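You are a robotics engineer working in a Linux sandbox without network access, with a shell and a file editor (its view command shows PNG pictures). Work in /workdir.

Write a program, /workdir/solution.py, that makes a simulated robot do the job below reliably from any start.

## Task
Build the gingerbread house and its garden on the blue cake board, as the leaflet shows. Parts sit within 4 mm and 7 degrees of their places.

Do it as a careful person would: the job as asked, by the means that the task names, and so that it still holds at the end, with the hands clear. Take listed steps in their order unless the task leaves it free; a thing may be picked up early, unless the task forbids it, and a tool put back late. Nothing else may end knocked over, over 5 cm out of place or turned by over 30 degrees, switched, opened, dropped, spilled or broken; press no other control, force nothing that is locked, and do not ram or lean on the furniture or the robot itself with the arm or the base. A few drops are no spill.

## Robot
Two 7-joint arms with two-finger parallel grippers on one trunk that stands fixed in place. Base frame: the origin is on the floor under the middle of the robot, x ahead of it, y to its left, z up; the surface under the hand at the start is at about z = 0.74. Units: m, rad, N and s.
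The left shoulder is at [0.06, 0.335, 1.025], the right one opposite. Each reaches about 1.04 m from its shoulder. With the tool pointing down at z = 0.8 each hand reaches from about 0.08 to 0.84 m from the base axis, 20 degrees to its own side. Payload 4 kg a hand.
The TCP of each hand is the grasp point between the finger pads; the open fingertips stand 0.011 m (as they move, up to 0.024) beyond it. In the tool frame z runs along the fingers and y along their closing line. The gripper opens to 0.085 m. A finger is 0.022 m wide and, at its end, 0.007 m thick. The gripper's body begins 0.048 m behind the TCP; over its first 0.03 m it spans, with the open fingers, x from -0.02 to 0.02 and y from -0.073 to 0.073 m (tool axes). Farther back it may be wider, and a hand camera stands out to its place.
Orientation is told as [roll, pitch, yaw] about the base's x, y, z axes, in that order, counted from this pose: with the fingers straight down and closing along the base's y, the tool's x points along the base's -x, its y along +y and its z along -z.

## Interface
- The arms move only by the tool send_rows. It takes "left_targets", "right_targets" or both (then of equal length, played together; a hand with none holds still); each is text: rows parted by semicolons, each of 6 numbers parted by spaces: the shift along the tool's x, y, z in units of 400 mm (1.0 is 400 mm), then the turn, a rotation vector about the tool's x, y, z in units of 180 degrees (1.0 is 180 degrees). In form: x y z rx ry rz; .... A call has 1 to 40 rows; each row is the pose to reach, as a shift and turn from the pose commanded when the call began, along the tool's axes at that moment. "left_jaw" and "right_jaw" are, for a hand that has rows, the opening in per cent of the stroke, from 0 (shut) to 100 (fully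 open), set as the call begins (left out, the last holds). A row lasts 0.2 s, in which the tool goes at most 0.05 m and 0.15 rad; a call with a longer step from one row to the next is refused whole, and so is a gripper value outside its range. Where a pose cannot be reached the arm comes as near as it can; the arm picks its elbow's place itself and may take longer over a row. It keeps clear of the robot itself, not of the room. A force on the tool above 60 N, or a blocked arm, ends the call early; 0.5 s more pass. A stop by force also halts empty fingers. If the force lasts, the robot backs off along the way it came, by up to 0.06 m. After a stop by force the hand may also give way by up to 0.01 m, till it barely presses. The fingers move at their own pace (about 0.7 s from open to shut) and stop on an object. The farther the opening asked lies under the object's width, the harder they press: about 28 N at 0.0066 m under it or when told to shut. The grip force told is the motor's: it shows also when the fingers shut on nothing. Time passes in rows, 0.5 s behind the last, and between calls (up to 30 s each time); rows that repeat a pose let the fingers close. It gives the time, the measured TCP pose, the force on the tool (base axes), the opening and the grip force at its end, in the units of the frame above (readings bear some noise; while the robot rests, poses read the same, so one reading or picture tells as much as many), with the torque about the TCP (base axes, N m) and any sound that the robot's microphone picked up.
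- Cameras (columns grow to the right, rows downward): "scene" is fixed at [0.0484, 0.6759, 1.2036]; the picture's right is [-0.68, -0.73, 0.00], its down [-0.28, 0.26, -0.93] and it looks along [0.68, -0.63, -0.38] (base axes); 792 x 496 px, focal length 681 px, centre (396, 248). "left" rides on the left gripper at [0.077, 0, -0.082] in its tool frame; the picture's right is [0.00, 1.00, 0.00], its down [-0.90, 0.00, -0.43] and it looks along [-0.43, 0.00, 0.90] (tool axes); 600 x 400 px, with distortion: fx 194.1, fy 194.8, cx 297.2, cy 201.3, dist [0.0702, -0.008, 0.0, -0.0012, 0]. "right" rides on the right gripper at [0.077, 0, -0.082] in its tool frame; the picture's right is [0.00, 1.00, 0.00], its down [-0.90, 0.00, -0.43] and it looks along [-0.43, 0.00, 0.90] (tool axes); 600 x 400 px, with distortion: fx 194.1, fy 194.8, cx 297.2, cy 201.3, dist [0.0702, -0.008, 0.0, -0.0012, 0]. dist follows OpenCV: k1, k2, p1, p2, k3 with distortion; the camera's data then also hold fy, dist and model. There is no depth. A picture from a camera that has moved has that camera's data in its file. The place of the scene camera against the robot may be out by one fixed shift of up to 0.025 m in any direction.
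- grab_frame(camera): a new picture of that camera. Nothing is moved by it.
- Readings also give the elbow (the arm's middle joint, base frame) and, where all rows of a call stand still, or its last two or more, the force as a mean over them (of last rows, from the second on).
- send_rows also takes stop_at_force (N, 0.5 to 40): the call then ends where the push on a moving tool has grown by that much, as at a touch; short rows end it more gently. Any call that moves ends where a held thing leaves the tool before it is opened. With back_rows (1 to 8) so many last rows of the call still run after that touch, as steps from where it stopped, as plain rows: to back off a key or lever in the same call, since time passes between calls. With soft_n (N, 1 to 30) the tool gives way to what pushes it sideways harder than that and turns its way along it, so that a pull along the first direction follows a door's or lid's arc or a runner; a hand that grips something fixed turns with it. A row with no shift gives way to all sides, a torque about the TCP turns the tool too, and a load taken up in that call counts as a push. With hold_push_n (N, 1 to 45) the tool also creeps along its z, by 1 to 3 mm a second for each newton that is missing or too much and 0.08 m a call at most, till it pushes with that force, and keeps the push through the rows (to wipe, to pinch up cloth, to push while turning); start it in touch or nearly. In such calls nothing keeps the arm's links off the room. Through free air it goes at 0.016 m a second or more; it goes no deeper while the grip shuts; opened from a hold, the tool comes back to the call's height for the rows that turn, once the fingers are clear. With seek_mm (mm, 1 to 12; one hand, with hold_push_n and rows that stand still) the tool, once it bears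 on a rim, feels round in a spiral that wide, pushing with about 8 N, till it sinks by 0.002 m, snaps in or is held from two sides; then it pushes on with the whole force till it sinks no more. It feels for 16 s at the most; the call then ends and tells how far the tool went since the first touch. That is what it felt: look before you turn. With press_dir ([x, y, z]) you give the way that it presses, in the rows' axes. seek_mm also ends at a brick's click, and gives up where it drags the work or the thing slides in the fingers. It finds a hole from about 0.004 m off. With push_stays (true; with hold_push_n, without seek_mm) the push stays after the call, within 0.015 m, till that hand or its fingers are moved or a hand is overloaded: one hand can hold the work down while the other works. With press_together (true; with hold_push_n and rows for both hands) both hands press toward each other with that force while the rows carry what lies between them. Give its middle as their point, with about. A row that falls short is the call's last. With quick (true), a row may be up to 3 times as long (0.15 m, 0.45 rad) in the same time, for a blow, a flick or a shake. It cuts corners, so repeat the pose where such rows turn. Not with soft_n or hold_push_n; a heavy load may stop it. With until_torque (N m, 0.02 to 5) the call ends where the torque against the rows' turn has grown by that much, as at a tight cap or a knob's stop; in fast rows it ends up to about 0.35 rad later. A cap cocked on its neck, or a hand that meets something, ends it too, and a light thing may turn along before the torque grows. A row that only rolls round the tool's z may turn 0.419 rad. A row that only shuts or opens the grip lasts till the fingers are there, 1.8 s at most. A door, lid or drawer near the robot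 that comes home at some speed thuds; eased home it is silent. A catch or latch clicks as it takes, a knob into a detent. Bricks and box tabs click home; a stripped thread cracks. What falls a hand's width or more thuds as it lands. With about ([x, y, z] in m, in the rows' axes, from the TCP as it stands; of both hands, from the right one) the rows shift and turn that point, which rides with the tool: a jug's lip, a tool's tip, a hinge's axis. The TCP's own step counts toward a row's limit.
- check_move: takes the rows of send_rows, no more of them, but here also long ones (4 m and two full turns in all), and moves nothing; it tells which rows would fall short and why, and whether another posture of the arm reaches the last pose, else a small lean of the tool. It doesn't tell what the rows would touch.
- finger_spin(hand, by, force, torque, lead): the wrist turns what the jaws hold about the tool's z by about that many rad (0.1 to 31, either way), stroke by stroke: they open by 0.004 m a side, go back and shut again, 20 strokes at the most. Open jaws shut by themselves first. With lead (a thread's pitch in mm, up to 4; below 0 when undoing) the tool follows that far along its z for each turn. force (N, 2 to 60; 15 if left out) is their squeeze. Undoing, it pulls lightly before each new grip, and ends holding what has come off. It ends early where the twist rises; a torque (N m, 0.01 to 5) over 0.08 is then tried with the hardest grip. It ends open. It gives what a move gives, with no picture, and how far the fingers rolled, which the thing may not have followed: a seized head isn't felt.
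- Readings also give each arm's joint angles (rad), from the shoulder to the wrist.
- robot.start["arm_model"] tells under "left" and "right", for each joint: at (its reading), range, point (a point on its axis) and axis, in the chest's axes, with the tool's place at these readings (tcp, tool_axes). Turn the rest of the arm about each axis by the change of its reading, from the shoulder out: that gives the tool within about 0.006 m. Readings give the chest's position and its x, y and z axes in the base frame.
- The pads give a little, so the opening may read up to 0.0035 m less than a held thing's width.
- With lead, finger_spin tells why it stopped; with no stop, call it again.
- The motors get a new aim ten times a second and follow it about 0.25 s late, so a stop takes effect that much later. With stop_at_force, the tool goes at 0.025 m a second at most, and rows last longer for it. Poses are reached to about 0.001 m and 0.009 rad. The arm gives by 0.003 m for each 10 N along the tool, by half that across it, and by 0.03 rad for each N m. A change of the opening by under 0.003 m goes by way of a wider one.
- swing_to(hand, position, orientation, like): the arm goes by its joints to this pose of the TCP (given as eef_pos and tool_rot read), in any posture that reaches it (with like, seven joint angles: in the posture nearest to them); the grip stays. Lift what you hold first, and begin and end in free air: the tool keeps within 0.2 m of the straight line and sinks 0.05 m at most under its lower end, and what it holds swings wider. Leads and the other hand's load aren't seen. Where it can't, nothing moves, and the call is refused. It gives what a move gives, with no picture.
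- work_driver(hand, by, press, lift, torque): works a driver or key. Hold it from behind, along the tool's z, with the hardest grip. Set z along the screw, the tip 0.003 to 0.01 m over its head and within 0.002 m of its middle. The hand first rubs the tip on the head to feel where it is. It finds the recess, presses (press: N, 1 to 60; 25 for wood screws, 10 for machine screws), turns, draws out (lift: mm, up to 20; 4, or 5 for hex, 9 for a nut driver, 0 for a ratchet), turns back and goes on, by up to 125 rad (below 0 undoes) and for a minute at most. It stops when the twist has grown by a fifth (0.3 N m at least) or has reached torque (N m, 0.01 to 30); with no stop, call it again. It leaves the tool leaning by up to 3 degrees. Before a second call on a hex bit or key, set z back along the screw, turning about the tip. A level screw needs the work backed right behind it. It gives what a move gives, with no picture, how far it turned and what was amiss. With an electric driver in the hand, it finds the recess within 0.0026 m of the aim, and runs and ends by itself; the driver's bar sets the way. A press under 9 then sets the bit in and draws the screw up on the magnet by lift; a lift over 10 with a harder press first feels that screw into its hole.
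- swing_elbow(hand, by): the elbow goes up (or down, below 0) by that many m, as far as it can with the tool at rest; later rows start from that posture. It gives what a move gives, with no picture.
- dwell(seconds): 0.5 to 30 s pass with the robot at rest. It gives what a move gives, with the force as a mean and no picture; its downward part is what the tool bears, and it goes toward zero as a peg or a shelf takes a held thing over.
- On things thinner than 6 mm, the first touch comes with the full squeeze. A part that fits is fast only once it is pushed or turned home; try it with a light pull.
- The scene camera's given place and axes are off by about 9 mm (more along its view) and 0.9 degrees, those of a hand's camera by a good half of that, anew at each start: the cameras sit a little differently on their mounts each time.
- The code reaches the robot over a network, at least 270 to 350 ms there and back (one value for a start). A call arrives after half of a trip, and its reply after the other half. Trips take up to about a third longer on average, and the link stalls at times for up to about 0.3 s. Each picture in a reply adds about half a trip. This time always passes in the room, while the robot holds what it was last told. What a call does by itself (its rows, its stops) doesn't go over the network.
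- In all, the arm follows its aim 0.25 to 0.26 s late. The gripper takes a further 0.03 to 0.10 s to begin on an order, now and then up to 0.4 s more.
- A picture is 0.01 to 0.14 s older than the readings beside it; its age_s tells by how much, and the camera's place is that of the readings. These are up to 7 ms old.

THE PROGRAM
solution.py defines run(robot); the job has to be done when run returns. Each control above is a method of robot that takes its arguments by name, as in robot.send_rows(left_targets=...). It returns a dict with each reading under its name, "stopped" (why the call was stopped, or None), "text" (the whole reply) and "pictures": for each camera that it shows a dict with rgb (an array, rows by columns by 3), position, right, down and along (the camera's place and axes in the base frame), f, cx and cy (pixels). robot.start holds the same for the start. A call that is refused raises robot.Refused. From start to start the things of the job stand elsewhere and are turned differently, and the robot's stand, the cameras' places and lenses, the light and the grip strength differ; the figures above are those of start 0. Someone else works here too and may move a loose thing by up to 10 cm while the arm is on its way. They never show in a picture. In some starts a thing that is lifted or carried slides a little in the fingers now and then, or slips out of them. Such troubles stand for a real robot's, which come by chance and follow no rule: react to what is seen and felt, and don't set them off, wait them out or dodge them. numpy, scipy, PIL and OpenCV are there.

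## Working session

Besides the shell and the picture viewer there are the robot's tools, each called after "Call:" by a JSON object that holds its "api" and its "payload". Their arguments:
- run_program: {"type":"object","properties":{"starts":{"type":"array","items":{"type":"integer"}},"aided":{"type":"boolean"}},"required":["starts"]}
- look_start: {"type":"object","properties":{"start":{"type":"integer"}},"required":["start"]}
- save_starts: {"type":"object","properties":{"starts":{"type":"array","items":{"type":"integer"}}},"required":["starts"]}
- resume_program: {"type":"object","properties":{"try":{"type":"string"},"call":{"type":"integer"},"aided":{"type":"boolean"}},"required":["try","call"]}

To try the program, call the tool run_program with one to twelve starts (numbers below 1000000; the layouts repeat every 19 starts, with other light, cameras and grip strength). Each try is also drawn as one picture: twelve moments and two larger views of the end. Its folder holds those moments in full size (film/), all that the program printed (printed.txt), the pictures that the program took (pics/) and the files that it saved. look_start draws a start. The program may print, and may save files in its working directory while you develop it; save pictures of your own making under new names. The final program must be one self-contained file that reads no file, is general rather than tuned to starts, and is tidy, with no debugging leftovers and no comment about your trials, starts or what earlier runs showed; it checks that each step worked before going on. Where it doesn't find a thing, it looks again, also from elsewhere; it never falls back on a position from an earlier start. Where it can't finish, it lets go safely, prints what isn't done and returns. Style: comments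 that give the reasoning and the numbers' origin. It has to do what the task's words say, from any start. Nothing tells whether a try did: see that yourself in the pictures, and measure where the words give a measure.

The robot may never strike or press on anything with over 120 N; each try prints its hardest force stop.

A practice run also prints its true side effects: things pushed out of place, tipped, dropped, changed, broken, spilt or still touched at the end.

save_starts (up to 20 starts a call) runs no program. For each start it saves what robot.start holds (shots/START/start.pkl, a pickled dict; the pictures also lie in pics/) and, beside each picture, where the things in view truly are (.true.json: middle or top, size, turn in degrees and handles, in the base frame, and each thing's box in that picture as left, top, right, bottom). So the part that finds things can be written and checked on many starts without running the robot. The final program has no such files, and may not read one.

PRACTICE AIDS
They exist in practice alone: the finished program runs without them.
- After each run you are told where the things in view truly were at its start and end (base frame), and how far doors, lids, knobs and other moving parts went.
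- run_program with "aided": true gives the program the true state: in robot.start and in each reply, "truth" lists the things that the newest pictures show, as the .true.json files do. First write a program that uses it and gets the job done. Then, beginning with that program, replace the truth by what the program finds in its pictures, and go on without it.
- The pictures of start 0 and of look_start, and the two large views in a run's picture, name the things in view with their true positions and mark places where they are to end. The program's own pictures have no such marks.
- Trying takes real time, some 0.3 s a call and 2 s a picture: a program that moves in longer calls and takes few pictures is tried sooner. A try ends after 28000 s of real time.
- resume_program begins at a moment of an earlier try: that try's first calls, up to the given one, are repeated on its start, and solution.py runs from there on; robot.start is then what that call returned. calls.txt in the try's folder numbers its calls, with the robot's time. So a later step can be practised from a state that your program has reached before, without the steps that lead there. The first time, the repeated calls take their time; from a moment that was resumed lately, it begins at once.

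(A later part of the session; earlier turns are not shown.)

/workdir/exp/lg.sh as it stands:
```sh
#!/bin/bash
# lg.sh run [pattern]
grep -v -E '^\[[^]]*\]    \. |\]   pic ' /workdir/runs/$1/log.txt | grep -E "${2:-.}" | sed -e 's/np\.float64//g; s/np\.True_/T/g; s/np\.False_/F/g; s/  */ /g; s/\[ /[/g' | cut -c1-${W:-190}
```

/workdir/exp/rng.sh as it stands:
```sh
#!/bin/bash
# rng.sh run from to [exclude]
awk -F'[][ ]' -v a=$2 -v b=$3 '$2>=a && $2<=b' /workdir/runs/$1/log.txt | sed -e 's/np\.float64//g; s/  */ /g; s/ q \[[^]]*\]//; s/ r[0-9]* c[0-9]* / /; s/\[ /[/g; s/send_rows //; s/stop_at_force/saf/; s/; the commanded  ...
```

Call:
{"api": "run_program", "payload": {"starts": [40,55,8,10,11,14], "aided": true}}

```text
start 40: the program ran to its end; ended at 3684 s after 2202 calls; force stops 0; side effects: none; picture: runs/015_start40/film.png
truly, at the start (base frame, m): blue cake board middle [0.71, 0.074, 0.752], turned -179.0 degrees; gingerbread door gable middle [0.707, 0.35, 0.797], turned -77.0 degrees; gingerbread window gable middle [0.77, 0.364, 0.797], turned -77.0 degrees; gingerbread wall middle [0.58, 0.321, 0.776], turned -77.0 degrees; forked tree half middle [0.55, 0.453, 0.78], turned -77.0 degrees; pointed tree half middle [0.677, 0.482, 0.795], turned -77.0 degrees; gingerbread fence middle [0.606, -0.183, 0.766], turned -83.0 degrees; gingerbread roof panel middle [0.714, -0.152, 0.77], turned -124.0 degrees; lollipop middle [0.908, -0.161, 0.748], turned -164.0 degrees; gingerbread wall middle [0.643, 0.336, 0.776], turned -77.0 degrees; forked tree half middle [0.614, 0.467, 0.78], turned -77.0 degrees; pointed tree half middle [0.741, 0.496, 0.795], turned -77.0 degrees; gingerbread fence middle [0.621, -0.306, 0.766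], turned -83.0 degrees; gingerbread roof panel middle [0.789, -0.295, 0.77], turned 139.0 degrees; lollipop middle [0.568, -0.175, 0.756], turned -158.0 degrees; gingerbread gate middle [0.533, -0.166, 0.77], turned -83.0 degrees
truly, at the end (base frame, m): blue cake board middle [0.673, 0.079, 0.752], turned -176.0 degrees; gingerbread door gable middle [0.671, 0.096, 0.801], turned -176.0 degrees; gingerbread window gable middle [0.677, 0.012, 0.801], turned 4.0 degrees; gingerbread wall middle [0.711, 0.057, 0.78], turned -86.0 degrees; forked tree half middle [0.783, 0.056, 0.784], turned 4.0 degrees; pointed tree half middle [0.784, 0.056, 0.799], turned -86.0 degrees; gingerbread fence middle [0.757, 0.165, 0.77], turned 4.0 degrees; gingerbread roof panel middle [0.71, 0.057, 0.831], turned -176.0 degrees; lollipop middle [0.591, 0.109, 0.784], turned 111.0 degrees; gingerbread wall middle [0.639, 0.051, 0.78], turned 94.0 degrees; forked tree half middle [0.567, 0.042, 0.784], turned -176.0 degrees; pointed tree half middle [0.567, 0.042, 0.799], turned -86.0 degrees; gingerbread fence middle [0.578, 0.152, 0.77], turned 4.0 degrees; gingerbread roof panel middle [0.638, 0.052, 0.831], turned -176.0 degrees; lollipop middle [0.751, 0.119, 0.784], turned 17.0 degrees; gingerbread gate middle [0.669, 0.159, 0.774], turned 4.0 degrees

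start 55: the program ran to its end; ended at 2746 s after 1659 calls; force stops 0; side effects: none; picture: runs/015_start55/film.png
truly, at the start (base frame, m): blue cake board middle [0.73, 0.101, 0.752], turned 89.0 degrees; gingerbread door gable middle [0.717, 0.365, 0.797], turned -104.0 degrees; gingerbread window gable middle [0.78, 0.349, 0.797], turned -104.0 degrees; gingerbread wall middle [0.59, 0.395, 0.776], turned -104.0 degrees; forked tree half middle [0.622, 0.527, 0.78], turned -104.0 degrees; pointed tree half middle [0.749, 0.496, 0.795], turned -104.0 degrees; gingerbread fence middle [0.617, -0.177, 0.766], turned -91.0 degrees; gingerbread roof panel middle [0.747, -0.182, 0.77], turned -91.0 degrees; lollipop middle [0.528, -0.372, 0.751], turned -29.0 degrees; gingerbread wall middle [0.653, 0.38, 0.776], turned -104.0 degrees; forked tree half middle [0.686, 0.511, 0.78], turned -104.0 degrees; pointed tree half middle [0.812, 0.48, 0.795], turned -104.0 degrees; gingerbread fence middle [0.614, -0.3, 0.766], turned -91.0 degrees; gingerbread roof panel middle [0.825, -0.324, 0.763], turned -155.0 degrees; lollipop middle [0.596, -0.411, 0.748], turned -9.0 degrees; gingerbread gate middle [0.547, -0.149, 0.77], turned -91.0 degrees
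truly, at the end (base frame, m): blue cake board middle [0.699, 0.105, 0.752], turned 82.0 degrees; gingerbread door gable middle [0.715, 0.103, 0.801], turned 82.0 degrees; gingerbread window gable middle [0.632, 0.115, 0.801], turned -98.0 degrees; gingerbread wall middle [0.679, 0.145, 0.78], turned 172.0 degrees; forked tree half middle [0.685, 0.216, 0.784], turned -98.0 degrees; pointed tree half middle [0.684, 0.215, 0.799], turned 172.0 degrees; gingerbread fence middle [0.792, 0.184, 0.77], turned -98.0 degrees; gingerbread roof panel middle [0.668, 0.073, 0.831], turned 82.0 degrees; lollipop middle [0.723, 0.021, 0.784], turned -175.0 degrees; gingerbread wall middle [0.669, 0.073, 0.78], turned -8.0 degrees; forked tree half middle [0.655, 0.003, 0.784], turned 82.0 degrees; pointed tree half middle [0.655, 0.003, 0.799], turned 172.0 degrees; gingerbread fence middle [0.767, 0.006, 0.77], turned -98.0 degrees; gingerbread roof panel middle [0.679, 0.145, 0.831], turned -98.0 degrees; lollipop middle [0.745, 0.18, 0.784], turned -20.0 degrees; gingerbread gate middle [0.779, 0.095, 0.774], turned -99.0 degrees

start 8: the program ran to its end; ended at 2334 s after 1375 calls; force stops 0; side effects: none; picture: runs/015_start8/film.png
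truly, at the start (base frame, m): blue cake board middle [0.672, 0.027, 0.752], turned -88.0 degrees; gingerbread door gable middle [0.69, 0.284, 0.797], turned -95.0 degrees; gingerbread window gable middle [0.755, 0.277, 0.797], turned -95.0 degrees; gingerbread wall middle [0.561, 0.296, 0.776], turned -95.0 degrees; forked tree half middle [0.574, 0.43, 0.78], turned -95.0 degrees; pointed tree half middle [0.703, 0.418, 0.795], turned -95.0 degrees; gingerbread fence middle [0.589, -0.225, 0.766], turned -87.0 degrees; gingerbread roof panel middle [0.691, -0.321, 0.77], turned 109.0 degrees; lollipop middle [0.841, -0.425, 0.748], turned 146.0 degrees; gingerbread wall middle [0.626, 0.29, 0.776], turned -95.0 degrees; forked tree half middle [0.639, 0.424, 0.78], turned -95.0 degrees; pointed tree half middle [0.768, 0.412, 0.795], turned -95.0 degrees; gingerbread fence middle [0.597, -0.349, 0.766], turned -87.0 degrees; gingerbread roof panel middle [0.594, -0.474, 0.756], turned 58.0 degrees; lollipop middle [0.675, -0.211, 0.761], turned -49.0 degrees; gingerbread gate middle [0.518, -0.203, 0.77], turned -87.0 degrees
truly, at the end (base frame, m): blue cake board middle [0.672, 0.027, 0.752], turned -88.0 degrees; gingerbread door gable middle [0.655, 0.027, 0.801], turned 92.0 degrees; gingerbread window gable middle [0.739, 0.03, 0.801], turned 92.0 degrees; forked tree half middle [0.698, 0.136, 0.784], turned -88.0 degrees; gingerbread fence middle [0.596, -0.066, 0.77], turned 92.0 degrees; gingerbread roof panel middle [0.696, 0.065, 0.831], turned 92.0 degrees; lollipop middle [0.634, 0.106, 0.784], turned 73.0 degrees; gingerbread wall middle [0.695, 0.064, 0.78], turned -178.0 degrees; pointed tree half middle [0.699, 0.135, 0.799], turned -178.0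 degrees; gingerbread fence middle [0.588, 0.115, 0.77], turned -88.0 degrees; gingerbread roof panel middle [0.699, -0.007, 0.831], turned 92.0 degrees; gingerbread gate middle [0.592, 0.024, 0.774], turned 93.0 degrees; gingerbread chimney middle [0.697, 0.029, 0.867], turned -88.0 degrees; cheese mould middle [0.625, -0.795, 0.77], turned -90.0 degrees; cheese mould middle [0.72, -0.795, 0.77], turned -90.0 degrees; cooling rack middle [0.665, 0.338, 0.748], turned -95.0 degrees

start 10: the program ran to its end; ended at 2154 s after 1355 calls; force stops 0; side effects: none; picture: runs/015_start10/film.png
truly, at the start (base frame, m): blue cake board middle [0.624, -0.034, 0.752], turned -179.0 degrees; gingerbread door gable middle [0.661, 0.184, 0.797], turned -107.0 degrees; gingerbread window gable middle [0.723, 0.164, 0.797], turned -107.0 degrees; gingerbread wall middle [0.537, 0.223, 0.776], turned -107.0 degrees; forked tree half middle [0.577, 0.351, 0.78], turned -107.0 degrees; pointed tree half middle [0.701, 0.312, 0.795], turned -107.0 degrees; gingerbread fence middle [0.574, -0.252, 0.766], turned -90.0 degrees; gingerbread roof panel middle [0.686, -0.22, 0.77], turned 61.0 degrees; lollipop middle [0.544, -0.189, 0.752], turned 26.0 degrees; gingerbread wall middle [0.599, 0.203, 0.776], turned -107.0 degrees; forked tree half middle [0.639, 0.332, 0.78], turned -107.0 degrees; pointed tree half middle [0.763, 0.293, 0.795], turned -107.0 degrees; gingerbread fence middle [0.574, -0.376, 0.766], turned -90.0 degrees; gingerbread roof panel middle [0.754, -0.442, 0.767], turned 80.0 degrees; lollipop middle [0.722, -0.53, 0.748], turned -9.0 degrees; gingerbread gate middle [0.504, -0.226, 0.77], turned -90.0 degrees
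truly, at the end (base frame, m): blue cake board middle [0.624, -0.034, 0.752], turned -179.0 degrees; gingerbread door gable middle [0.623, -0.018, 0.801], turned 2.0 degrees; gingerbread window gable middle [0.625, -0.102, 0.801], turned -179.0 degrees; gingerbread wall middle [0.66, -0.059, 0.78], turned 91.0 degrees; forked tree half middle [0.732, -0.062, 0.784], turned -179.0 degrees; pointed tree half middle [0.731, -0.063, 0.799], turned -89.0 degrees; gingerbread fence middle [0.531, 0.044, 0.77], turned -179.0 degrees; gingerbread roof panel middle [0.588, -0.059, 0.831], turned -179.0 degrees; lollipop middle [0.543, -0.001, 0.784], turned -164.0 degrees; gingerbread wall middle [0.588, -0.06, 0.78], turned -89.0 degrees; forked tree half middle [0.517, -0.066, 0.784], turned 1.0 degrees; pointed tree half middle [0.517, -0.066, 0.799], turned -89.0 degrees; gingerbread fence middle [0.712, 0.048, 0.77], turned -179.0 degrees; gingerbread roof panel middle [0.66, -0.057, 0.831], turned 1.0 degrees; lollipop middle [0.703, 0.003, 0.784], turned 35.0 degrees; gingerbread gate middle [0.623, 0.046, 0.774], turned 0.0 degrees

start 11: the program ran to its end; ended at 2416 s after 1466 calls; force stops 0; side effects: none; picture: runs/015_start11/film.png
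truly, at the start (base frame, m): blue cake board middle [0.525, 0.02, 0.752], turned -93.0 degrees; gingerbread door gable middle [0.557, 0.32, 0.797], turned -109.0 degrees; gingerbread window gable middle [0.619, 0.299, 0.797], turned -109.0 degrees; gingerbread wall middle [0.434, 0.362, 0.776], turned -109.0 degrees; forked tree half middle [0.478, 0.489, 0.78], turned -109.0 degrees; pointed tree half middle [0.601, 0.448, 0.795], turned -109.0 degrees; gingerbread fence middle [0.481, -0.275, 0.766], turned -89.0 degrees; gingerbread roof panel middle [0.611, -0.276, 0.77], turned -89.0 degrees; lollipop middle [0.658, -0.393, 0.761], turned 61.0 degrees; gingerbread wall middle [0.496, 0.341, 0.776], turned -109.0 degrees; forked tree half middle [0.539, 0.469, 0.78], turned -109.0 degrees; pointed tree half middle [0.662, 0.427, 0.795], turned -109.0 degrees; gingerbread fence middle [0.483, -0.399, 0.766], turned -89.0 degrees; gingerbread roof panel middle [0.563, -0.406, 0.768], turned -18.0 degrees; lollipop middle [0.352, -0.245, 0.748], turned 180.0 degrees; gingerbread gate middle [0.411, -0.25, 0.77], turned -89.0 degrees
truly, at the end (base frame, m): blue cake board middle [0.524, 0.019, 0.752], turned -92.0 degrees; gingerbread door gable middle [0.506, 0.02, 0.801], turned -92.0 degrees; gingerbread window gable middle [0.591, 0.017, 0.801], turned -92.0 degrees; gingerbread wall middle [0.55, 0.055, 0.78], turned 178.0 degrees; forked tree half middle [0.549, -0.091, 0.784], turned 87.0 degrees; pointed tree half middle [0.559, 0.125, 0.799], turned 178.0 degrees; gingerbread fence middle [0.447, 0.112, 0.77], turned -93.0 degrees; gingerbread roof panel middle [0.55, 0.055, 0.831], turned 88.0 degrees; lollipop middle [0.484, -0.059, 0.784],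 turned -146.0 degrees; gingerbread wall middle [0.547, -0.017, 0.78], turned -2.0 degrees; forked tree half middle [0.559, 0.125, 0.784], turned -92.0 degrees; pointed tree half middle [0.55, -0.091, 0.799], turned 177.0 degrees; gingerbread fence middle [0.44, -0.068, 0.77], turned 88.0 degrees; gingerbread roof panel middle [0.548, -0.017, 0.831], turned -92.0 degrees; lollipop middle [0.493, 0.101, 0.784], turned 21.0 degrees; gingerbread gate middle [0.444, 0.023, 0.774], turned 88.0 degrees

start 14: the program ran to its end; ended at 2154 s after 1249 calls; force stops 0; side effects: none; picture: runs/015_start14/film.png
truly, at the start (base frame, m): blue cake board middle [0.577, 0.031, 0.752], turned -100.0 degrees; gingerbread door gable middle [0.656, 0.3, 0.797], turned -92.0 degrees; gingerbread window gable middle [0.721, 0.298, 0.797], turned -92.0 degrees; gingerbread wall middle [0.526, 0.305, 0.776], turned -92.0 degrees; forked tree half middle [0.531, 0.44, 0.78], turned -92.0 degrees; pointed tree half middle [0.661, 0.435, 0.795], turned -92.0 degrees; gingerbread fence middle [0.58, -0.233, 0.766], turned -90.0 degrees; gingerbread roof panel middle [0.679, -0.225, 0.77], turned 47.0 degrees; lollipop middle [0.541, -0.442, 0.748], turned 55.0 degrees; gingerbread wall middle [0.591, 0.303, 0.776], turned -92.0 degrees; forked tree half middle [0.596, 0.438, 0.78], turned -92.0 degrees; pointed tree half middle [0.726, 0.433, 0.795], turned -92.0 degrees; gingerbread fence middle [0.58, -0.357, 0.766], turned -90.0 degrees; gingerbread roof panel middle [0.672, -0.427, 0.767], turned -61.0 degrees; lollipop middle [0.474, -0.211, 0.753], turned 153.0 degrees; gingerbread gate middle [0.51, -0.207, 0.77], turned -90.0 degrees
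truly, at the end (base frame, m): blue cake board middle [0.577, 0.031, 0.752], turned -100.0 degrees; gingerbread door gable middle [0.56, 0.033, 0.801], turned -99.0 degrees; gingerbread window gable middle [0.643, 0.02, 0.801], turned -99.0 degrees; gingerbread wall middle [0.607, 0.063, 0.78], turned -9.0 degrees; forked tree half middle [0.588, -0.081, 0.784], turned 80.0 degrees; pointed tree half middle [0.624, 0.133, 0.799], turned 171.0 degrees; gingerbread fence middle [0.512, 0.133, 0.77], turned 81.0 degrees; gingerbread roof panel middle [0.595, -0.009, 0.831], turned 81.0 degrees; lollipop middle [0.556, 0.115, 0.784], turned 115.0 degrees; gingerbread wall middle [0.596, -0.008, 0.78], turned 171.0 degrees; forked tree half middle [0.624, 0.133, 0.784], turned -99.0 degrees; pointed tree half middle [0.588, -0.081, 0.799], turned -9.0 degrees; gingerbread fence middle [0.482, -0.045, 0.77], turned 80.0 degrees; gingerbread roof panel middle [0.606, 0.062, 0.831], turned 81.0 degrees; lollipop middle [0.529, -0.042, 0.784], turned -170.0 degrees; gingerbread gate middle [0.497, 0.044, 0.774], turned 80.0 degrees
```

```bash
cd /workdir; for s in 40 55 8 10 11 14; do echo "== $s"; W=150 bash exp/lg.sh 015_start$s 'PRINT|DROP|END|SEATS|Traceback|draw_board|hemmer' | sed 's/ r[0-9]* c[0-9]* s[0-9]*//; s/PRINT Trouble: //' ; done
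```

```text
== 40
[191] draw_board [691.5 77.8 752.8] z[-0. -0. 1.] x[-1. -0.07 -0. ] (9.7s)
[260] DROP wall [654. 119. 815.]
[262] the wall has slipped in the left hand.
[471] DROP roof panel [717. -110. 907.]
[473] the roof panel has slipped in the right hand.
[619] DROP chimney [693. 54. 899.]
[621] the chimney has slipped in the left hand.
[781] draw_board [673.4 79.1 753.3] z[-0.01 0.01 1. ] x[-1. -0.07 -0.01] (15.8s)
[786] the window gable is no longer where it was.
[817] the chimney is no longer where it was.
[852] the chimney is no longer where it was.
[876] the chimney is not seen where it should be.
[915] the chimney is not seen where it should be.
[951] the chimney is not seen where it should be.
[980] the chimney is not seen where it should be.
[1078] the chimney is no longer where it was.
[1170] the roof panel has slipped in the right hand.
[1469] the pointed tree half has turned so far in the fingers that the hand must come anew.
[1637] the lollipop does not sit.
[1737] the lollipop does not sit.
[2090] DROP fence [577. 154. 867.]
[2092] the fence has slipped in the right hand.
[2202] PRINT All parts sit in their places.
[2202] SEATS [('wall', 0.27), ('door g', 0.38), ('window', 0.33), ('forked', 0.31), ('forked', 0.18), ('pointe', 0.43), ('pointe', 0.
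[2202] END; open [] memory MB 377
== 55
[203] draw_board [698.5 105.6 751.3] z[-0. 0. 1.] x[0.14 0.99 0. ] (13.3s)
[274] DROP wall [654. 312. 906.]
[276] the wall has slipped in the left hand.
[575] DROP roof panel [726. -121. 863.]
[577] the roof panel has slipped in the right hand.
[700] the chimney did not go home.
[740] the chimney did not go home.
[766] the chimney did not go home.
[1319] the fence cannot be set down as it lies in the hand.
[1435] the fence cannot be set down as it lies in the hand.
[1471] the fingers shut to 36.1 mm on the fence, not 33.0.
[1659] PRINT All parts sit in their places.
[1659] SEATS [('wall', 0.24), ('door g', 0.32), ('window', 0.14), ('forked', 0.29), ('forked', 0.27), ('pointe', 0.49), ('pointe', 0.
[1659] END; open [] memory MB 359
== 8
[324] DROP roof panel [671. -136. 862.]
[326] the roof panel has slipped in the right hand.
[524] DROP forked tree half [572. 428. 947.]
[526] the forked tree half has slipped in the left hand.
[680] the forked tree half did not go home.
[730] DROP pointed tree half [704. 419. 882.]
[732] the pointed tree half has slipped in the left hand.
[890] DROP lollipop [639. -54. 826.]
[892] the lollipop has slipped in the right hand.
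[1207] DROP fence [587. 81. 896.]
[1209] the fence has slipped in the right hand.
[1375] PRINT All parts sit in their places.
[1375] SEATS [('wall', 0.16), ('wall', 0.17), ('door g', 0.29), ('window', 0.43), ('forked', 0.16), ('pointe', 0.42), ('gate', 0.28),
[1375] END; open [] memory MB 375
== 10
[346] DROP roof panel [681. -134. 899.]
[348] the roof panel has slipped in the right hand.
[521] DROP chimney [584. -459. 938.]
[523] the chimney has slipped in the right hand.
[753] DROP pointed tree half [642. 129. 928.]
[755] the pointed tree half has slipped in the left hand.
[921] the lollipop cannot be set down as it lies in the hand.
[1017] the lollipop does not sit.
[1165] the fence did not go home.
[1245] the gate did not go home.
[1355] PRINT All parts sit in their places.
[1355] SEATS [('wall', 0.18), ('wall', 0.3), ('door g', 0.24), ('window', 0.17), ('forked', 0.21), ('forked', 0.2), ('pointe', 0.8), 
[1355] END; open [] memory MB 406
== 11
[234] DROP window gable [602. 116. 887.]
[236] the window gable has slipped in the left hand.
[531] DROP forked tree half [553. 199. 820.]
[533] the forked tree half has slipped in the left hand.
[625] the fingers shut to 0.0 mm on the forked tree half, not 47.3.
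[863] DROP pointed tree half [632. 282. 977.]
[865] the pointed tree half has slipped in the left hand.
[1093] DROP lollipop [658. -244. 903.]
[1095] the lollipop has slipped in the right hand.
[1466] PRINT All parts sit in their places.
[1466] SEATS [('wall', 0.31), ('wall', 0.46), ('door g', 0.22), ('forked', 0.09), ('pointe', 0.27), ('gate', 0.34), ('fence', 0.2), (
[1466] END; open [] memory MB 395
== 14
[142] DROP wall [607. 66. 816.]
[144] harness: still held.
[469] DROP forked tree half [564. 327. 819.]
[471] the forked tree half has slipped in the left hand.
[685] DROP pointed tree half [589. -78. 891.]
[687] the pointed tree half has slipped in the left hand.
[793] DROP lollipop [475. -208. 923.]
[795] the lollipop has slipped in the left hand.
[1000] the fence did not go home.
[1118] DROP fence [570. -326. 804.]
[1120] the fence has slipped in the right hand.
[1249] PRINT All parts sit in their places.
[1249] SEATS [('wall', 0.23), ('wall', 0.26), ('door g', 0.4), ('window', 0.29), ('forked', 0.37), ('pointe', 0.34), ('gate', 0.3), (
[1249] END; open [] memory MB 386
```

```bash
cd /workdir && ls runs/015_start40 | grep -v -E '^(v[0-9]|state|chk)'; cat exp/tr.py | head -30; for s in 40 55 8 10 11 14; do W=400 bash exp/lg.sh 015_start$s 'SEATS' | cut -d' ' -f5- | tr -d "'()"; done
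```

```text
calls.txt
end.pkl
film
film.png
lens.pkl
log.txt
pics
printed.txt
solution.py
"""tr.py run name n...: truth of the nearest thing relative to the board's place"""
import pickle,sys,numpy as np
run,name=sys.argv[1:3]
for n in sys.argv[3:]:
    p=pickle.load(open(f'/workdir/runs/{run}/v{int(n):03d}.pkl','rb'))
    print(n,[(np.round(np.array(t['centre'])*1000).astype(int).tolist(),t['yaw'],t.get('tilt')) for t in p['truth'] if name in t['name']])
SEATS [wall, 0.27, door g, 0.38, window, 0.33, forked, 0.31, forked, 0.18, pointe, 0.43, pointe, 0.15, gate, 0.31, fence, 0.25, lollip, 0.08, lollip, 0.18, wall, 0.29, roof p, 0.28, chimne, 0.36, roof p, 0.12, fence, 0.27]
SEATS [wall, 0.24, door g, 0.32, window, 0.14, forked, 0.29, forked, 0.27, pointe, 0.49, pointe, 0.17, gate, 0.3, fence, 0.41, fence, 0.38, lollip, 0.19, roof p, 0.2, lollip, 0.25, chimne, 0.28, wall, 0.38, roof p, 0.2]
SEATS [wall, 0.16, wall, 0.17, door g, 0.29, window, 0.43, forked, 0.16, pointe, 0.42, gate, 0.28, fence, 0.42, roof p, 0.2, lollip, 0.12, chimne, 0.46, roof p, 0.36, forked, 0.38, pointe, 0.28, lollip, 0.15, fence, 0.11]
SEATS [wall, 0.18, wall, 0.3, door g, 0.24, window, 0.17, forked, 0.21, forked, 0.2, pointe, 0.8, gate, 0.35, fence, 0.49, fence, 0.18, lollip, 0.18, roof p, 0.32, lollip, 0.45, roof p, 0.24, chimne, 0.48, pointe, 0.35]
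SEATS [wall, 0.31, wall, 0.46, door g, 0.22, forked, 0.09, pointe, 0.27, gate, 0.34, fence, 0.2, fence, 0.24, roof p, 0.31, lollip, 0.2, roof p, 0.15, chimne, 0.48, window, 0.44, forked, 0.33, pointe, 0.36, lollip, 0.53]
SEATS [wall, 0.23, wall, 0.26, door g, 0.4, window, 0.29, forked, 0.37, pointe, 0.34, gate, 0.3, fence, 0.59, roof p, 0.41, roof p, 0.18, lollip, 0.22, chimne, 0.32, forked, 0.18, pointe, 0.1, lollip, 0.18, fence, 0.37]
```

View /workdir/runs/015_start40/film.png

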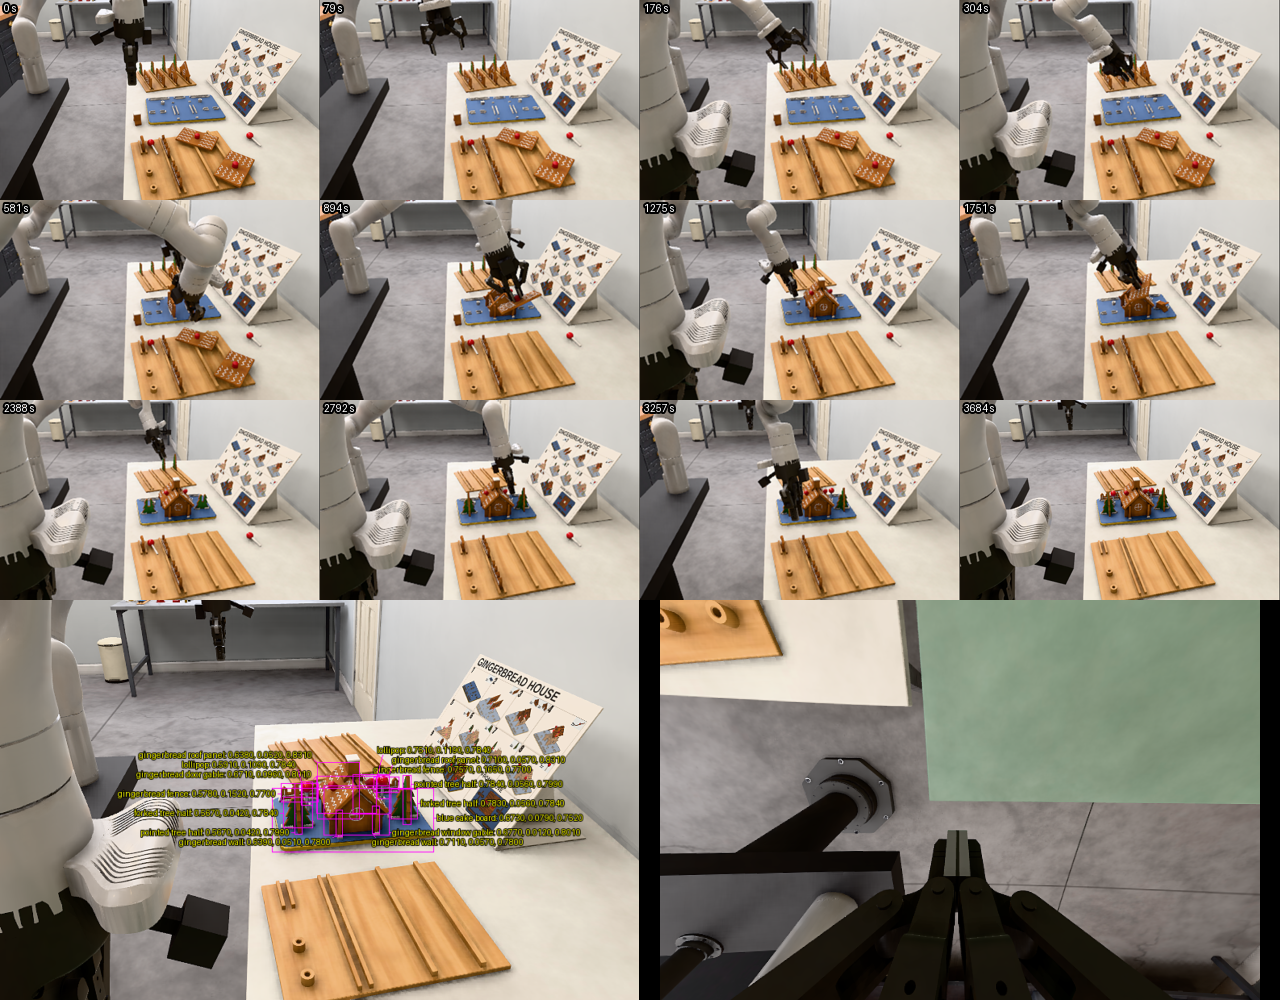

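```bash
cd /workdir && cat runs/015_start40/printed.txt | head -5; W=210 bash exp/rng.sh 015_start40 621 830 '  \. |pic |measure (wall|door|window|forked|pointed|gate|fence|lolli|roof)'
```

```text
[621 s997] . left 1 {'left_jaw': 0.0} [688.1 53.8 932.3] F [0.4, -0.1, -0.3] w 0.0002 
[621 s997] PRINT Trouble: the chimney has slipped in the left hand.
[622 s998] . left 1 {'left_jaw': 0.0} [688.1 53.8 932.3] F [-0.6, 0.9, 0.7] w 0.0002 
[622 s998] RECOUNT [693. 54. 899.]
[624 s1000] . left 6 [604.1 170.3 946.3] F [-1.2, 0.0, 0.2] w 0.0002 
[627 s1004] . left 9 [609.3 105.8 938. ] F [-0.3, 0.4, -0.3] w 0.0002 
[629 s1007] . left 9 [614.5 36.7 930. ] F [-1.2, -0.1, -0.5] w 0.0002 
[631 s1010] . left 9 [620.6 -30.5 922.5] F [0.4, 0.2, -0.7] w 0.0002 
[633 s1013] . left 10 [625.9 -106.4 913. ] F [-0.4, 0.1, -0.1] w 0.0002 
[636 s1017] . left 8 [684.3 -28.3 920.5] F [-0.2, 0.1, -0.2] w 0.0002 
[638 s1020] . left 10 [757.4 71.9 931.1] F [-0.2, -0.4, 0.7] w 0.0002 
[639 s1020] follow cake board True [98, 96, 97] moved [0.6 0.3 0.2 0. 0. -0. ] [788. 0.86] (0.4s)
[639 s1020] follow tray True [97, 96] moved [0.8 -1.8 -0.3 -0. 0. 0.3] [130. 0.95] (0.2s)
[639 s1020] measure ball True [97, 96] moved [0.7 0.3 0.3 -0.1 0.2 0. ] blur 1.42 fit 128 0.84 credit 0.86 477 (0.3s)
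[639 s1020] search chimney None (3.0s)
[639 s1020] search chimney None (0.2s)
[641 s1035] . left 10 [450. 169.7 1009.5] F [-0.2, 0.7, 0.7] w 0.0002 
[642 s1036] . left 1 {'left_jaw': 100.0} [450.3 169.5 1009.3] F [0.3, -0.1, 0.0] w 0.0853 
[645 s1040] . left 7 [619.6 330.4 1022.1] F [-0.3, -1.1, -0.1] w 0.0853 
[648 s1044] . left 6 [470.6 450.9 1010.2] F [0.4, -0.1, -0.8] w 0.0853 
[651 s1048] . left 6 [539.6 438.4 1014.2] F [-0.3, 0.2, -0.3] w 0.0853 
[653 s1051] . left 8 [640.4 420.4 1020.2] F [0.4, 0.7, 0.2] w 0.0853 
[656 s1055] . left 10 [489.2 379.5 1009.5] F [-0.4, 0.1, -0.5] w 0.0853 
[659 s1059] . left 8 [619.8 171.2 1029.4] F [-0.7, 0.1, 0.0] w 0.0853 
[662 s1063] . left 7 [501.5 -20.9 1020.6] F [1.2, -0.4, -0.1] w 0.0853 
[665 s1066] . left 9 [458.5 273. 1002.7] F [0.0, -0.4, 0.9] w 0.0853 
[667 s1069] . left 10 [400.2 598.9 979.8] F [-0.3, 1.1, 1.3] w 0.0853 
[669 s1072] . right 6 [428.2 -404.3 995.2] F [-0.3, -1.2, -0.7] w 0.028 
[671 s1075] . right 7 [449.9 -169.5 1011.2] F [0.1, 0.0, 0.5] w 0.028 
[672 s1077] . right 1 {'right_jaw': 100.0} [449.8 -169.9 1010.9] F [0.2, -0.7, -0.4] w 0.085 
[675 s1081] . right 7 [620.2 -329.4 1017.8] F [-0.5, -0.2, 0.4] w 0.085 
[678 s1084] . right 6 [470.2 -449.1 1009.1] F [0.0, 0.2, -0.4] w 0.085 
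[681 s1088] . right 6 [539.4 -437.9 1013.2] F [-0.5, -0.5, 0.1] w 0.085 
[683 s1090] . right 8 [639.2 -420.2 1018.2] F [0.1, 0.7, 0.3] w 0.085 
[686 s1094] . right 10 [489.4 -379.5 1009.4] F [0.3, -0.5, 0.7] w 0.085 
[689 s1098] . right 8 [620.7 -169.5 1028.6] F [0.3, -0.2, 0.2] w 0.085 
[692 s1101] . right 7 [498.8 20.1 1018.5] F [-0.6, 0.6, 0.3] w 0.085 
[693 s1101] follow cake board True [98, 96, 97, 104, 105] moved [-0.1 -0. -0.3 0. -0. -0. ] [1678. 0.85] (0.4s)
[693 s1101] follow rack True [102, 100, 101, 103, 112] moved [0.3 0.3 -0.1 0. -0. 0.1] [530. 0.92] (0.4s)
[693 s1101] follow tray True [97, 107, 111, 109, 106] moved [-1.2 1.1 0.1 0. -0. -0.2] [542. 0.94] (0.4s)
[693 s1101] measure ball True [97, 111, 107, 106] moved [-0.7 0.6 -1.4 -0.2 -0.2 -0. ] blur 1.27 fit 264 0.93 credit 0.87 798 (0.4s)
[693 s1101] measure ball True [97, 107, 111, 109] moved [0.7 -0.2 -0. 0.1 0.2 0. ] blur 1.49 fit 242 0.96 credit 0.66 246 (0.4s)
[693 s1101] search chimney None (5.6s)
[693 s1101] search chimney None (10.2s)
[695 s1134] . right 9 [458.2 -263.9 1000.4] F [0.0, -0.4, -0.3] w 0.085 
[697 s1137] . right 10 [398.8 -600.1 979.9] F [0.7, -1.2, 0.0] w 0.085 
[699 s1141] . left 9 [491.6 457.5 956.2] F [0.2, -0.7, -0.8] w 0.0853 
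[701 s1144] . left 9 [581.7 315.2 934. ] F [1.4, -0.1, -0.3] w 0.0853 
[703 s1147] . left 10 [681.4 157.7 908.3] F [-0.7, -0.3, 0.0] w 0.0853 
[706 s1150] . left 7 [692.6 158.5 908.9] F [0.2, 0.9, -0.5] w 0.0853 
[708 s1153] . left 5 [700.7 158.3 907.5] F [0.4, 0.4, 0.4] w 0.0853 
[710 s1155] . left 4 [707. 157.9 907. ] F [0.5, 0.1, -0.1] w 0.0853 
[712 s1157] . left 5 [715.2 157.4 907.3] F [0.3, -1.0, -0.8] w 0.0853 
[714 s1159] . left 4 [721.5 158.3 906.5] F [0.0, 0.1, -0.2] w 0.0853 
[716 s1161] . left 4 [728.2 158.3 907. ] F [-0.3, 0.0, 0.7] w 0.0853 
[718 s1163] . left 5 [735.7 158.7 905.8] F [0.3, 0.5, 0.0] w 0.0853 
[720 s1165] . left 4 [742.4 158.3 907. ] F [0.0, -0.1, 1.4] w 0.0853 
[722 s1168] . left 7 [754.1 158.4 906.1] F [0.2, 0.4, -0.3] w 0.0853 
[725 s1171] . left 6 [740.7 118.8 981.1] F [-0.6, 0.0, 0.3] w 0.0853 
[727 s1174] . left 5 [706.1 24.8 980.7] F [0.0, 0.0, 0.3] w 0.0853 
[730 s1178] . left 9 [666.1 -94.8 940.2] F [-0.9, -0.7, 0.2] w 0.0853 
[732 s1180] follow cake board True [114, 113, 98, 96, 115] moved [-0.3 -0.3 -0. 0.1 -0. 0. ] [1557. 0.84] (0.4s)
[732 s1180] follow rack True [113, 102, 100, 101, 103] moved [-0.3 -0.2 -0.2 0. -0. -0. ] [503. 0.92] (0.2s)
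[732 s1180] follow tray True [97, 107, 115, 111, 109] moved [-0.3 0.4 -0. -0. -0. -0. ] [484. 0.94] (0.3s)
[732 s1180] measure ball True [97, 115, 111, 107] moved [-0.5 -0.5 0.1 0.2 -0.2 -0. ] blur 1.19 fit 266 0.92 credit 0.85 822 (0.8s)
[732 s1180] measure ball True [115, 97, 107, 111] moved [-0.2 -0.1 0. 0. -0.1 -0. ] blur 1.56 fit 242 1.00 credit 0.65 288 (0.8s)
[732 s1180] search chimney None (15.0s)
[732 s1180] search chimney None (15.7s)
[734 s1213] . left 7 [625.3 -65.7 927.9] F [0.1, 0.7, 0.0] w 0.0853 
[736 s1216] . left 8 [576.3 -28.7 912.7] F [0.3, -0.9, 0.4] w 0.0853 
[738 s1219] . left 8 [527. 6.9 896.4] F [0.3, -0.2, 0.7] w 0.0853 
[741 s1222] . left 6 [542. 36.8 924.3] F [-0.6, -0.2, -0.7] w 0.0853 
[743 s1225] . left 8 [563.2 79. 963.2] F [0.6, -0.1, -0.7] w 0.0853 
[746 s1229] . left 9 [663.1 90.9 972. ] F [0.8, 0.4, 1.2] w 0.0853 
[748 s1232] . left 10 [778.9 105.5 981.5] F [0.1, 0.2, -0.4] w 0.0853 
[750 s1234] follow cake board True [114, 113, 98, 96, 116] moved [0.2 0.2 0.1 -0. -0. 0. ] [1542. 0.81] (0.6s)
[750 s1234] follow rack True [113, 102, 100, 101, 103] moved [-0. 0. -0.1 0. -0. -0. ] [503. 0.92] (0.4s)
[750 s1234] follow tray True [97, 107, 115, 111, 109] moved [0.1 0. -0. -0. -0. -0. ] [484. 0.93] (0.4s)
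[750 s1234] measure ball True [97, 115, 111, 107] moved [0. -0.1 0. 0. -0. -0. ] blur 1.19 fit 266 0.93 credit 0.85 822 (0.7s)
[750 s1234] measure ball True [115, 97, 107, 118] moved [-0.3 -0.2 0.3 0.1 -0.1 -0. ] blur 1.42 fit 242 1.00 credit 0.60 292 (0.8s)
[750 s1234] search chimney [686.9 47.2 777.6] z[-0.55 0.66 0.51] x[-0.73 -0.68 0.1 ] (15.8s)
[750 s1234] recount done (141.3s)
[750 s1234] easiest cake board 336 4.6 left (5.5s)
[750 s1234] TAKE left cake board w15.0 at [88. -33. 29.] z [-0.33 -0.09 -0.94] y [0.3 -1. 0. ] lean 20 wider (np.int64(0),) [692. 78. 754.]
[751 s1267] . left 1 {'left_jaw': 28.24} [778.5 104.6 981.4] F [-0.8, -1.0, 0.5] w 0.0239 
[753 s1269] . left 5 [659.2 96.8 930.7] F [-0.4, 0.7, 0.5] w 0.0239 
[755 s1272] . left 4 [564.6 92. 888.1] F [-0.9, -0.3, -0.3] w 0.0239 
[758 s1275] . left 3 [587.4 99.1 823.7] F [-0.1, -1.0, 0.2] w 0.0239 
[759 s1275] measure cake board True [120] moved [1. -0.2 0.5 0.2 0.2 -0.2] blur 0.97 fit 346 0.79 credit 1.02 19004 (0.3s)
[760 s1278] . left 1 [586. 99.7 823.7] F [-1.1, -0.5, 0.2] w 0.0239 
[761 s1280] . left 9 {'saf': 7} [600.7 104.6 781.3] F [-0.1, 0.1, -0.5] w 0.0239 
[762 s1282] . left 1 {'left_jaw': 0.0} [600.6 104.4 781.7] F [0.4, -1.0, -0.6] w 0.0149 
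[762 s1282] take got 14.9 (2.2s)
[763 s1284] . left 7 {'saf': 20} [582.3 105.7 781.9] F [3.5, -0.2, -0.4] w 0.0149 
[764 s1285] . left 1 {'left_jaw': 32.94} [580.9 104.8 781.9] F [-0.9, 0.0, -0.1] w 0.0284 
[765 s1288] . left 8 [564.8 99.8 823.5] F [0.3, -0.2, 0.2] w 0.0284 
[765 s1288] RECOUNT [672. 79. 755.]
[767 s1290] . left 6 [672.5 70.8 967.9] F [0.6, 0.0, -0.6] w 0.0284 
[770 s1294] . left 10 [662. 110.9 947.8] F [-0.7, 0.0, -0.2] w 0.0284 
[772 s1298] . left 11 [648.5 157. 922.6] F [-0.1, -0.3, -0.1] w 0.0284 
[774 s1301] . left 11 [634.6 202.9 899.1] F [-0.7, -0.4, 0.3] w 0.0284 
[777 s1305] . left 8 [608.4 192.9 899.7] F [0.4, -1.0, -1.1] w 0.0284 
[779 s1308] . left 10 [575.6 180.5 899.8] F [0.3, 0.0, 0.8] w 0.0284 
[781 s1309] follow cake board True [122, 121, 123] moved [-0.9 0.3 -1.1 -0.1 -0.2 -0.1] [1023. 0.82] (0.5s)
[781 s1309] follow tray True [122, 123] moved [0.1 0.3 0.3 -0. 0.1 -0.1] [178. 0.88] (0.2s)
[781 s1309] recount done (8.0s)
[781 s1309] draw_board [673.4 79.1 753.3] z[-0.01 0.01 1. ] x[-1. -0.07 -0.01] (15.8s)
[783 s1321] . left 9 [585. 113.5 880. ] F [-0.5, 0.1, 0.3] w 0.0284 
[785 s1324] . left 11 [595.3 24.9 850.9] F [0.5, -0.3, 0.2] w 0.0284 
[786 s1324] measure chimney False [124] moved [0. -0. -0. -0. 0. -0.] blur 5.88 fit 9 0.00 credit -1.00 104 (0.8s)
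[786 s1324] audit [124] [('window gable', -1.05, 204), ('roof panel', -0.16, 4874), ('chimney', -1.0, 104)]
[786 s1324] PRINT Trouble: the window gable is no longer where it was.
[786 s1324] RECOUNT [678. 11. 801.]
[788 s1328] . left 3 [662.4 70.4 910. ] F [-0.1, -0.8, 0.6] w 0.0284 
[791 s1332] . left 8 [665.9 15.5 910.6] F [-1.1, -0.3, -1.0] w 0.0284 ['heard: thud']
[793 s1334] . left 9 [671.1 -51.2 910.4] F [0.4, 0.1, 0.4] w 0.0284 
[795 s1338] . left 10 [675.4 -124. 913.2] F [-0.5, 0.2, 0.7] w 0.0284 
[798 s1341] . left 5 [661.5 -52. 932. ] F [0.2, 0.1, -0.1] w 0.0284 
[800 s1343] . left 7 [639.5 47.5 957.5] F [-0.2, 0.0, 0.0] w 0.0284 
[801 s1343] follow cake board True [125, 127, 126] moved [0.3 0.1 -0.7 -0.1 -0.2 -0. ] [823. 0.74] (0.4s)
[801 s1343] follow rack True [125, 126] moved [-1.1 0.9 -0. -0. -0. 0. ] [99. 0.8] (0.2s)
[801 s1343] follow tray True [125, 127] moved [0.8 -0.5 0. -0. 0. -0. ] [113. 0.97] (0.2s)
[801 s1343] recount done (5.3s)
[803 s1352] . left 8 [635.7 75.4 931.8] F [0.2, 0.1, 0.1] w 0.0284 
[805 s1355] . left 9 [631.9 105.8 903.7] F [0.0, 0.1, 0.3] w 0.0284 
[807 s1358] . left 9 [628.1 138.1 875.4] F [0.2, -0.8, 0.5] w 0.0284 
[809 s1360] measure chimney False [128] moved [0. 0. -0. -0. 0. -0.] blur 5.88 fit 0 0.00 credit 0.24 9 (0.8s)
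[811 s1365] . left 7 [615.7 91.3 894.6] F [1.2, -0.7, 0.8] w 0.0284 
[813 s1368] . left 8 [600.2 38.7 916.6] F [0.2, -0.5, 0.8] w 0.0284 
[814 s1368] measure chimney False [128, 129] moved [0. 0. -0. -0. 0. -0.] blur 5.88 fit 20 0.20 credit -0.32 100 (1.3s)
[816 s1373] . left 7 [603.5 19.5 849.5] F [-1.0, -0.8, 1.0] w 0.0284 
[817 s1373] measure chimney False [128, 129, 130] moved [0. 0. -0. -0. 0. -0.] blur 5.88 fit 27 0.15 credit -0.64 290 (1.8s)
[817 s1373] audit [130] [('chimney', -0.84, 188)]
[817 s1373] PRINT Trouble: the chimney is no longer where it was.
[817 s1373] RECOUNT [656. 64. 789.]
[819 s1379] . left 9 [646.8 125.9 947.2] F [0.6, 0.4, -0.1] w 0.0284 
[822 s1383] . left 9 [624.2 76.8 930.9] F [0.3, -0.1, 0.0] w 0.0284 
[824 s1386] . left 9 [600.8 26.6 913.1] F [0.1, 0.6, 0.2] w 0.0284 
[826 s1389] . left 10 [575.5 -30.4 894. ] F [0.3, 0.6, 0.1] w 0.0284 
[829 s1393] . left 9 [571.8 -6. 958.8] F [-0.5, 0.0, 0.3] w 0.0284 
```

```bash
cd /workdir && W=200 bash exp/rng.sh 015_start40 830 1290 '  \. |pic |measure (wall|door|window|forked|pointed|gate|fence|lolli|ball)|follow|recount done' | head -70; python exp/tr.py 015_start40 chimney 95 96 98 113 116 118 124 125 126 130; grep -c thud runs/015_start*/log.txt
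```

```text
[831 s1395] . left 5 [567.1 12. 959.4] F [0.0, 0.3, 0.0] w 0.0284 
[833 s1397] . left 5 [565.1 31.2 958.9] F [-0.5, 0.2, 0.9] w 0.0284 
[835 s1400] . left 5 [560.5 50.2 958.7] F [-0.1, 0.8, -0.3] w 0.0284 
[837 s1402] . left 4 [558.4 66.3 959.1] F [-0.1, -0.4, 0.6] w 0.0284 
[839 s1404] . left 5 [554.3 85.3 959.2] F [0.2, 0.0, -0.8] w 0.0284 
[841 s1406] . left 7 [549.7 112.4 959.8] F [-0.2, -0.4, -0.7] w 0.0284 
[843 s1410] . left 11 [544.3 143.2 919.6] F [0.2, 0.0, 0.4] w 0.0284 
[844 s1410] measure roof panel True [132, 131, 133] moved [0.3 -0.5 -0.3 0.1 0. 0. ] blur 0.53 fit 782 0.92 credit 0.80 1986 (0.8s)
[844 s1410] measure roof panel True [131, 132, 133] moved [-0.3 0.2 0.2 -0. 0.1 -0.2] blur 0.61 fit 449 0.91 credit 0.81 3951 (0.6s)
[846 s1423] . left 8 [572.8 113. 908.8] F [0.9, 0.3, 0.5] w 0.0284 
[848 s1426] . left 10 [608. 74.6 896.2] F [-0.1, -0.4, 0.0] w 0.0284 
[849 s1426] measure chimney False [134] moved [0. 0. 0. -0. 0. 0.] blur 5.88 fit 5 0.00 credit -0.35 30 (1.0s)
[851 s1431] . left 3 [593.7 76.4 847.2] F [1.0, 0.3, -0.3] w 0.0284 
[852 s1431] measure chimney False [134, 135] moved [0. 0. 0. -0. 0. 0.] blur 5.88 fit 16 0.31 credit -0.53 270 (1.5s)
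[852 s1431] audit [135] [('chimney', -0.56, 239)]
[852 s1431] PRINT Trouble: the chimney is no longer where it was.
[852 s1431] RECOUNT [655. 64. 789.]
[854 s1437] . left 8 [649.7 108.4 895.4] F [0.2, 0.2, -0.2] w 0.0284 
[857 s1441] . left 9 [606.4 111.2 897. ] F [-0.5, -0.6, -0.2] w 0.0284 
[859 s1444] . left 10 [557.9 114.5 899.6] F [0.3, 0.0, 0.2] w 0.0284 
[861 s1447] . left 10 [509.4 116.4 899.4] F [-0.7, -0.2, 0.0] w 0.0284 
[864 s1451] . left 10 [736.5 9.6 921.4] F [0.2, 0.2, -0.4] w 0.0284 
[865 s1451] measure roof panel True [136, 138, 137] moved [-0.3 -0.2 -0.6 0. 0.3 0.3] blur 0.58 fit 439 0.81 credit 0.68 2366 (0.7s)
[865 s1451] measure roof panel True [136, 138, 137] moved [0.3 -0.2 0.9 0.1 -0.1 0.3] blur 0.55 fit 536 0.91 credit 0.74 3605 (0.7s)
[867 s1461] . left 7 [675.2 77.2 922.4] F [0.3, 0.2, 0.0] w 0.0284 
[869 s1464] . left 8 [624.7 135.1 848.1] F [0.6, 0.8, -0.3] w 0.0284 
[870 s1464] measure chimney False [139] moved [0. 0. -0. -0. 0. -0.] blur 5.88 fit 7 0.14 credit 0.03 116 (0.8s)
[870 s1464] audit [139] [('chimney', 0.03, 116)]
[872 s1469] . left 3 [628. 145.3 870.1] F [-1.0, -0.2, 0.8] w 0.0284 
[873 s1469] measure chimney False [139, 140] moved [0. 0. -0. -0. 0. -0.] blur 5.88 fit 22 0.32 credit 0.03 135 (1.3s)
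[875 s1474] . left 6 [669.3 147.3 850.2] F [0.4, 0.9, 0.4] w 0.0284 
[876 s1474] measure chimney False [139, 140, 141] moved [0. 0. -0. -0. 0. -0.] blur 5.88 fit 37 0.51 credit -0.09 208 (1.9s)
[876 s1474] PRINT Trouble: the chimney is not seen where it should be.
[876 s1474] RECOUNT [655. 63. 789.]
[878 s1479] . left 5 [642.8 108.7 908.8] F [-0.6, 0.5, 0.4] w 0.0284 
[880 s1482] . left 6 [572.1 5.2 908.5] F [0.1, 0.6, -0.4] w 0.0284 
[883 s1485] . left 8 [605.6 41.6 910.5] F [0.2, 0.5, -0.8] w 0.0284 
[885 s1488] . left 9 [646.3 86.4 914.4] F [-0.1, 0.2, 0.7] w 0.0284 
[887 s1491] . left 9 [687. 130.5 917.6] F [0.5, 0.0, 0.6] w 0.0284 
[890 s1495] . left 9 [664.8 123. 915. ] F [1.0, -0.8, -0.4] w 0.0284 
[892 s1498] . left 9 [640.4 114.3 909.9] F [0.1, -0.2, 0.3] w 0.0284 
[894 s1500] . left 4 [629.5 112. 908.3] F [-0.6, -0.4, -0.7] w 0.0284 
[896 s1502] . left 5 [615.6 107.3 907.3] F [-0.4, -0.1, -0.5] w 0.0284 
[898 s1504] . left 4 [605.3 103.3 904.7] F [0.2, -0.2, 1.5] w 0.0284 
[900 s1506] . left 4 [593.7 100.2 901.5] F [0.2, -0.7, -1.3] w 0.0284 
[902 s1509] . left 7 [574.9 92.7 899.1] F [0.7, 0.7, 0.0] w 0.0284 
[904 s1510] measure roof panel True [142, 144, 143] moved [0.1 -0.1 0.3 -0.2 -0.2 0.1] blur 0.51 fit 585 0.91 credit 0.77 3176 (0.8s)
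[904 s1510] measure roof panel True [142, 143] moved [-0.3 0.4 -0.5 0.3 0.1 0.1] blur 0.72 fit 297 0.68 credit 0.68 1846 (0.5s)
[906 s1520] . left 8 [741.7 75.2 890.3] F [-0.3, 0.2, -0.6] w 0.0284 
[907 s1520] measure chimney False [145] moved [-0. 0. 0. 0. -0. 0.] blur 5.88 fit 6 0.00 credit 0.11 34 (0.8s)
[909 s1525] . left 5 [748. 87. 874.6] F [-0.1, 0.0, 0.3] w 0.0284 
[910 s1525] measure chimney False [145, 146] moved [-0. 0. 0. 0. -0. 0.] blur 5.88 fit 9 0.22 credit 0.26 259 (1.3s)
[912 s1531] . left 7 [687.1 84. 905.3] F [0.7, 0.6, -0.6] w 0.0284 
[914 s1534] . left 8 [615.1 79.2 906. ] F [0.7, -1.0, 0.1] w 0.0284 
[915 s1534] measure chimney False [145, 146, 147] moved [-0. 0. 0. 0. -0. 0.] blur 5.88 fit 18 0.00 credit 0.26 268 (1.8s)
[915 s1534] PRINT Trouble: the chimney is not seen where it should be.
[915 s1534] RECOUNT [655. 63. 789.]
[917 s1539] . left 4 [622.6 54.5 953.2] F [-0.1, -0.9, 0.0] w 0.0284 
[920 s1542] . left 8 [659.6 93.4 943.9] F [0.4, 0.0, 1.1] w 0.0284 
[922 s1545] . left 7 [689.9 126.8 934.3] F [0.0, -0.8, -0.4] w 0.0284 
[924 s1547] . left 4 [708.5 147. 929.5] F [0.2, 0.0, 0.7] w 0.0284 
[926 s1550] . left 9 [748.9 190.2 918.9] F [1.1, -0.4, 0.2] w 0.0284 
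[929 s1554] . left 10 [725.8 195.2 920.6] F [-0.2, 0.4, 0.5] w 0.0284 
[931 s1557] . left 11 [702.3 200.7 923.5] F [-0.4, 0.2, -0.2] w 0.0284 
[933 s1561] . left 11 [677.3 205.9 925.6] F [0.9, 0.0, -1.3] w 0.0284 
[935 s1564] . left 12 [650.3 211.8 927.8] F [-0.1, -0.5, -0.2] w 0.0284 
[937 s1566] measure roof panel True [148, 150, 149] moved [-0.4 0.2 0.5 -0.2 0. -0.2] blur 0.57 fit 578 0.91 credit 0.82 2830 (0.6s)
[937 s1566] measure roof panel True [148, 149, 150] moved [0.4 -0.5 -0.5 -0.5 -0. -0.3] blur 0.62 fit 617 0.74 credit 0.71 2138 (0.7s)
[939 s1576] . left 10 [755.7 44.9 875.9] F [-0.2, -0.3, -0.6] w 0.0284 
[941 s1578] measure chimney False [151] moved [0. 0. 0. -0. 0. -0.] blur 5.88 fit 15 0.47 credit -0.44 22 (0.8s)
95 []
96 []
98 []
113 []
116 []
118 []
124 []
125 []
126 []
130 []
runs/015_start10/log.txt:2
runs/015_start11/log.txt:3
runs/015_start14/log.txt:1
runs/015_start40/log.txt:4
runs/015_start55/log.txt:1
runs/015_start8/log.txt:1
```

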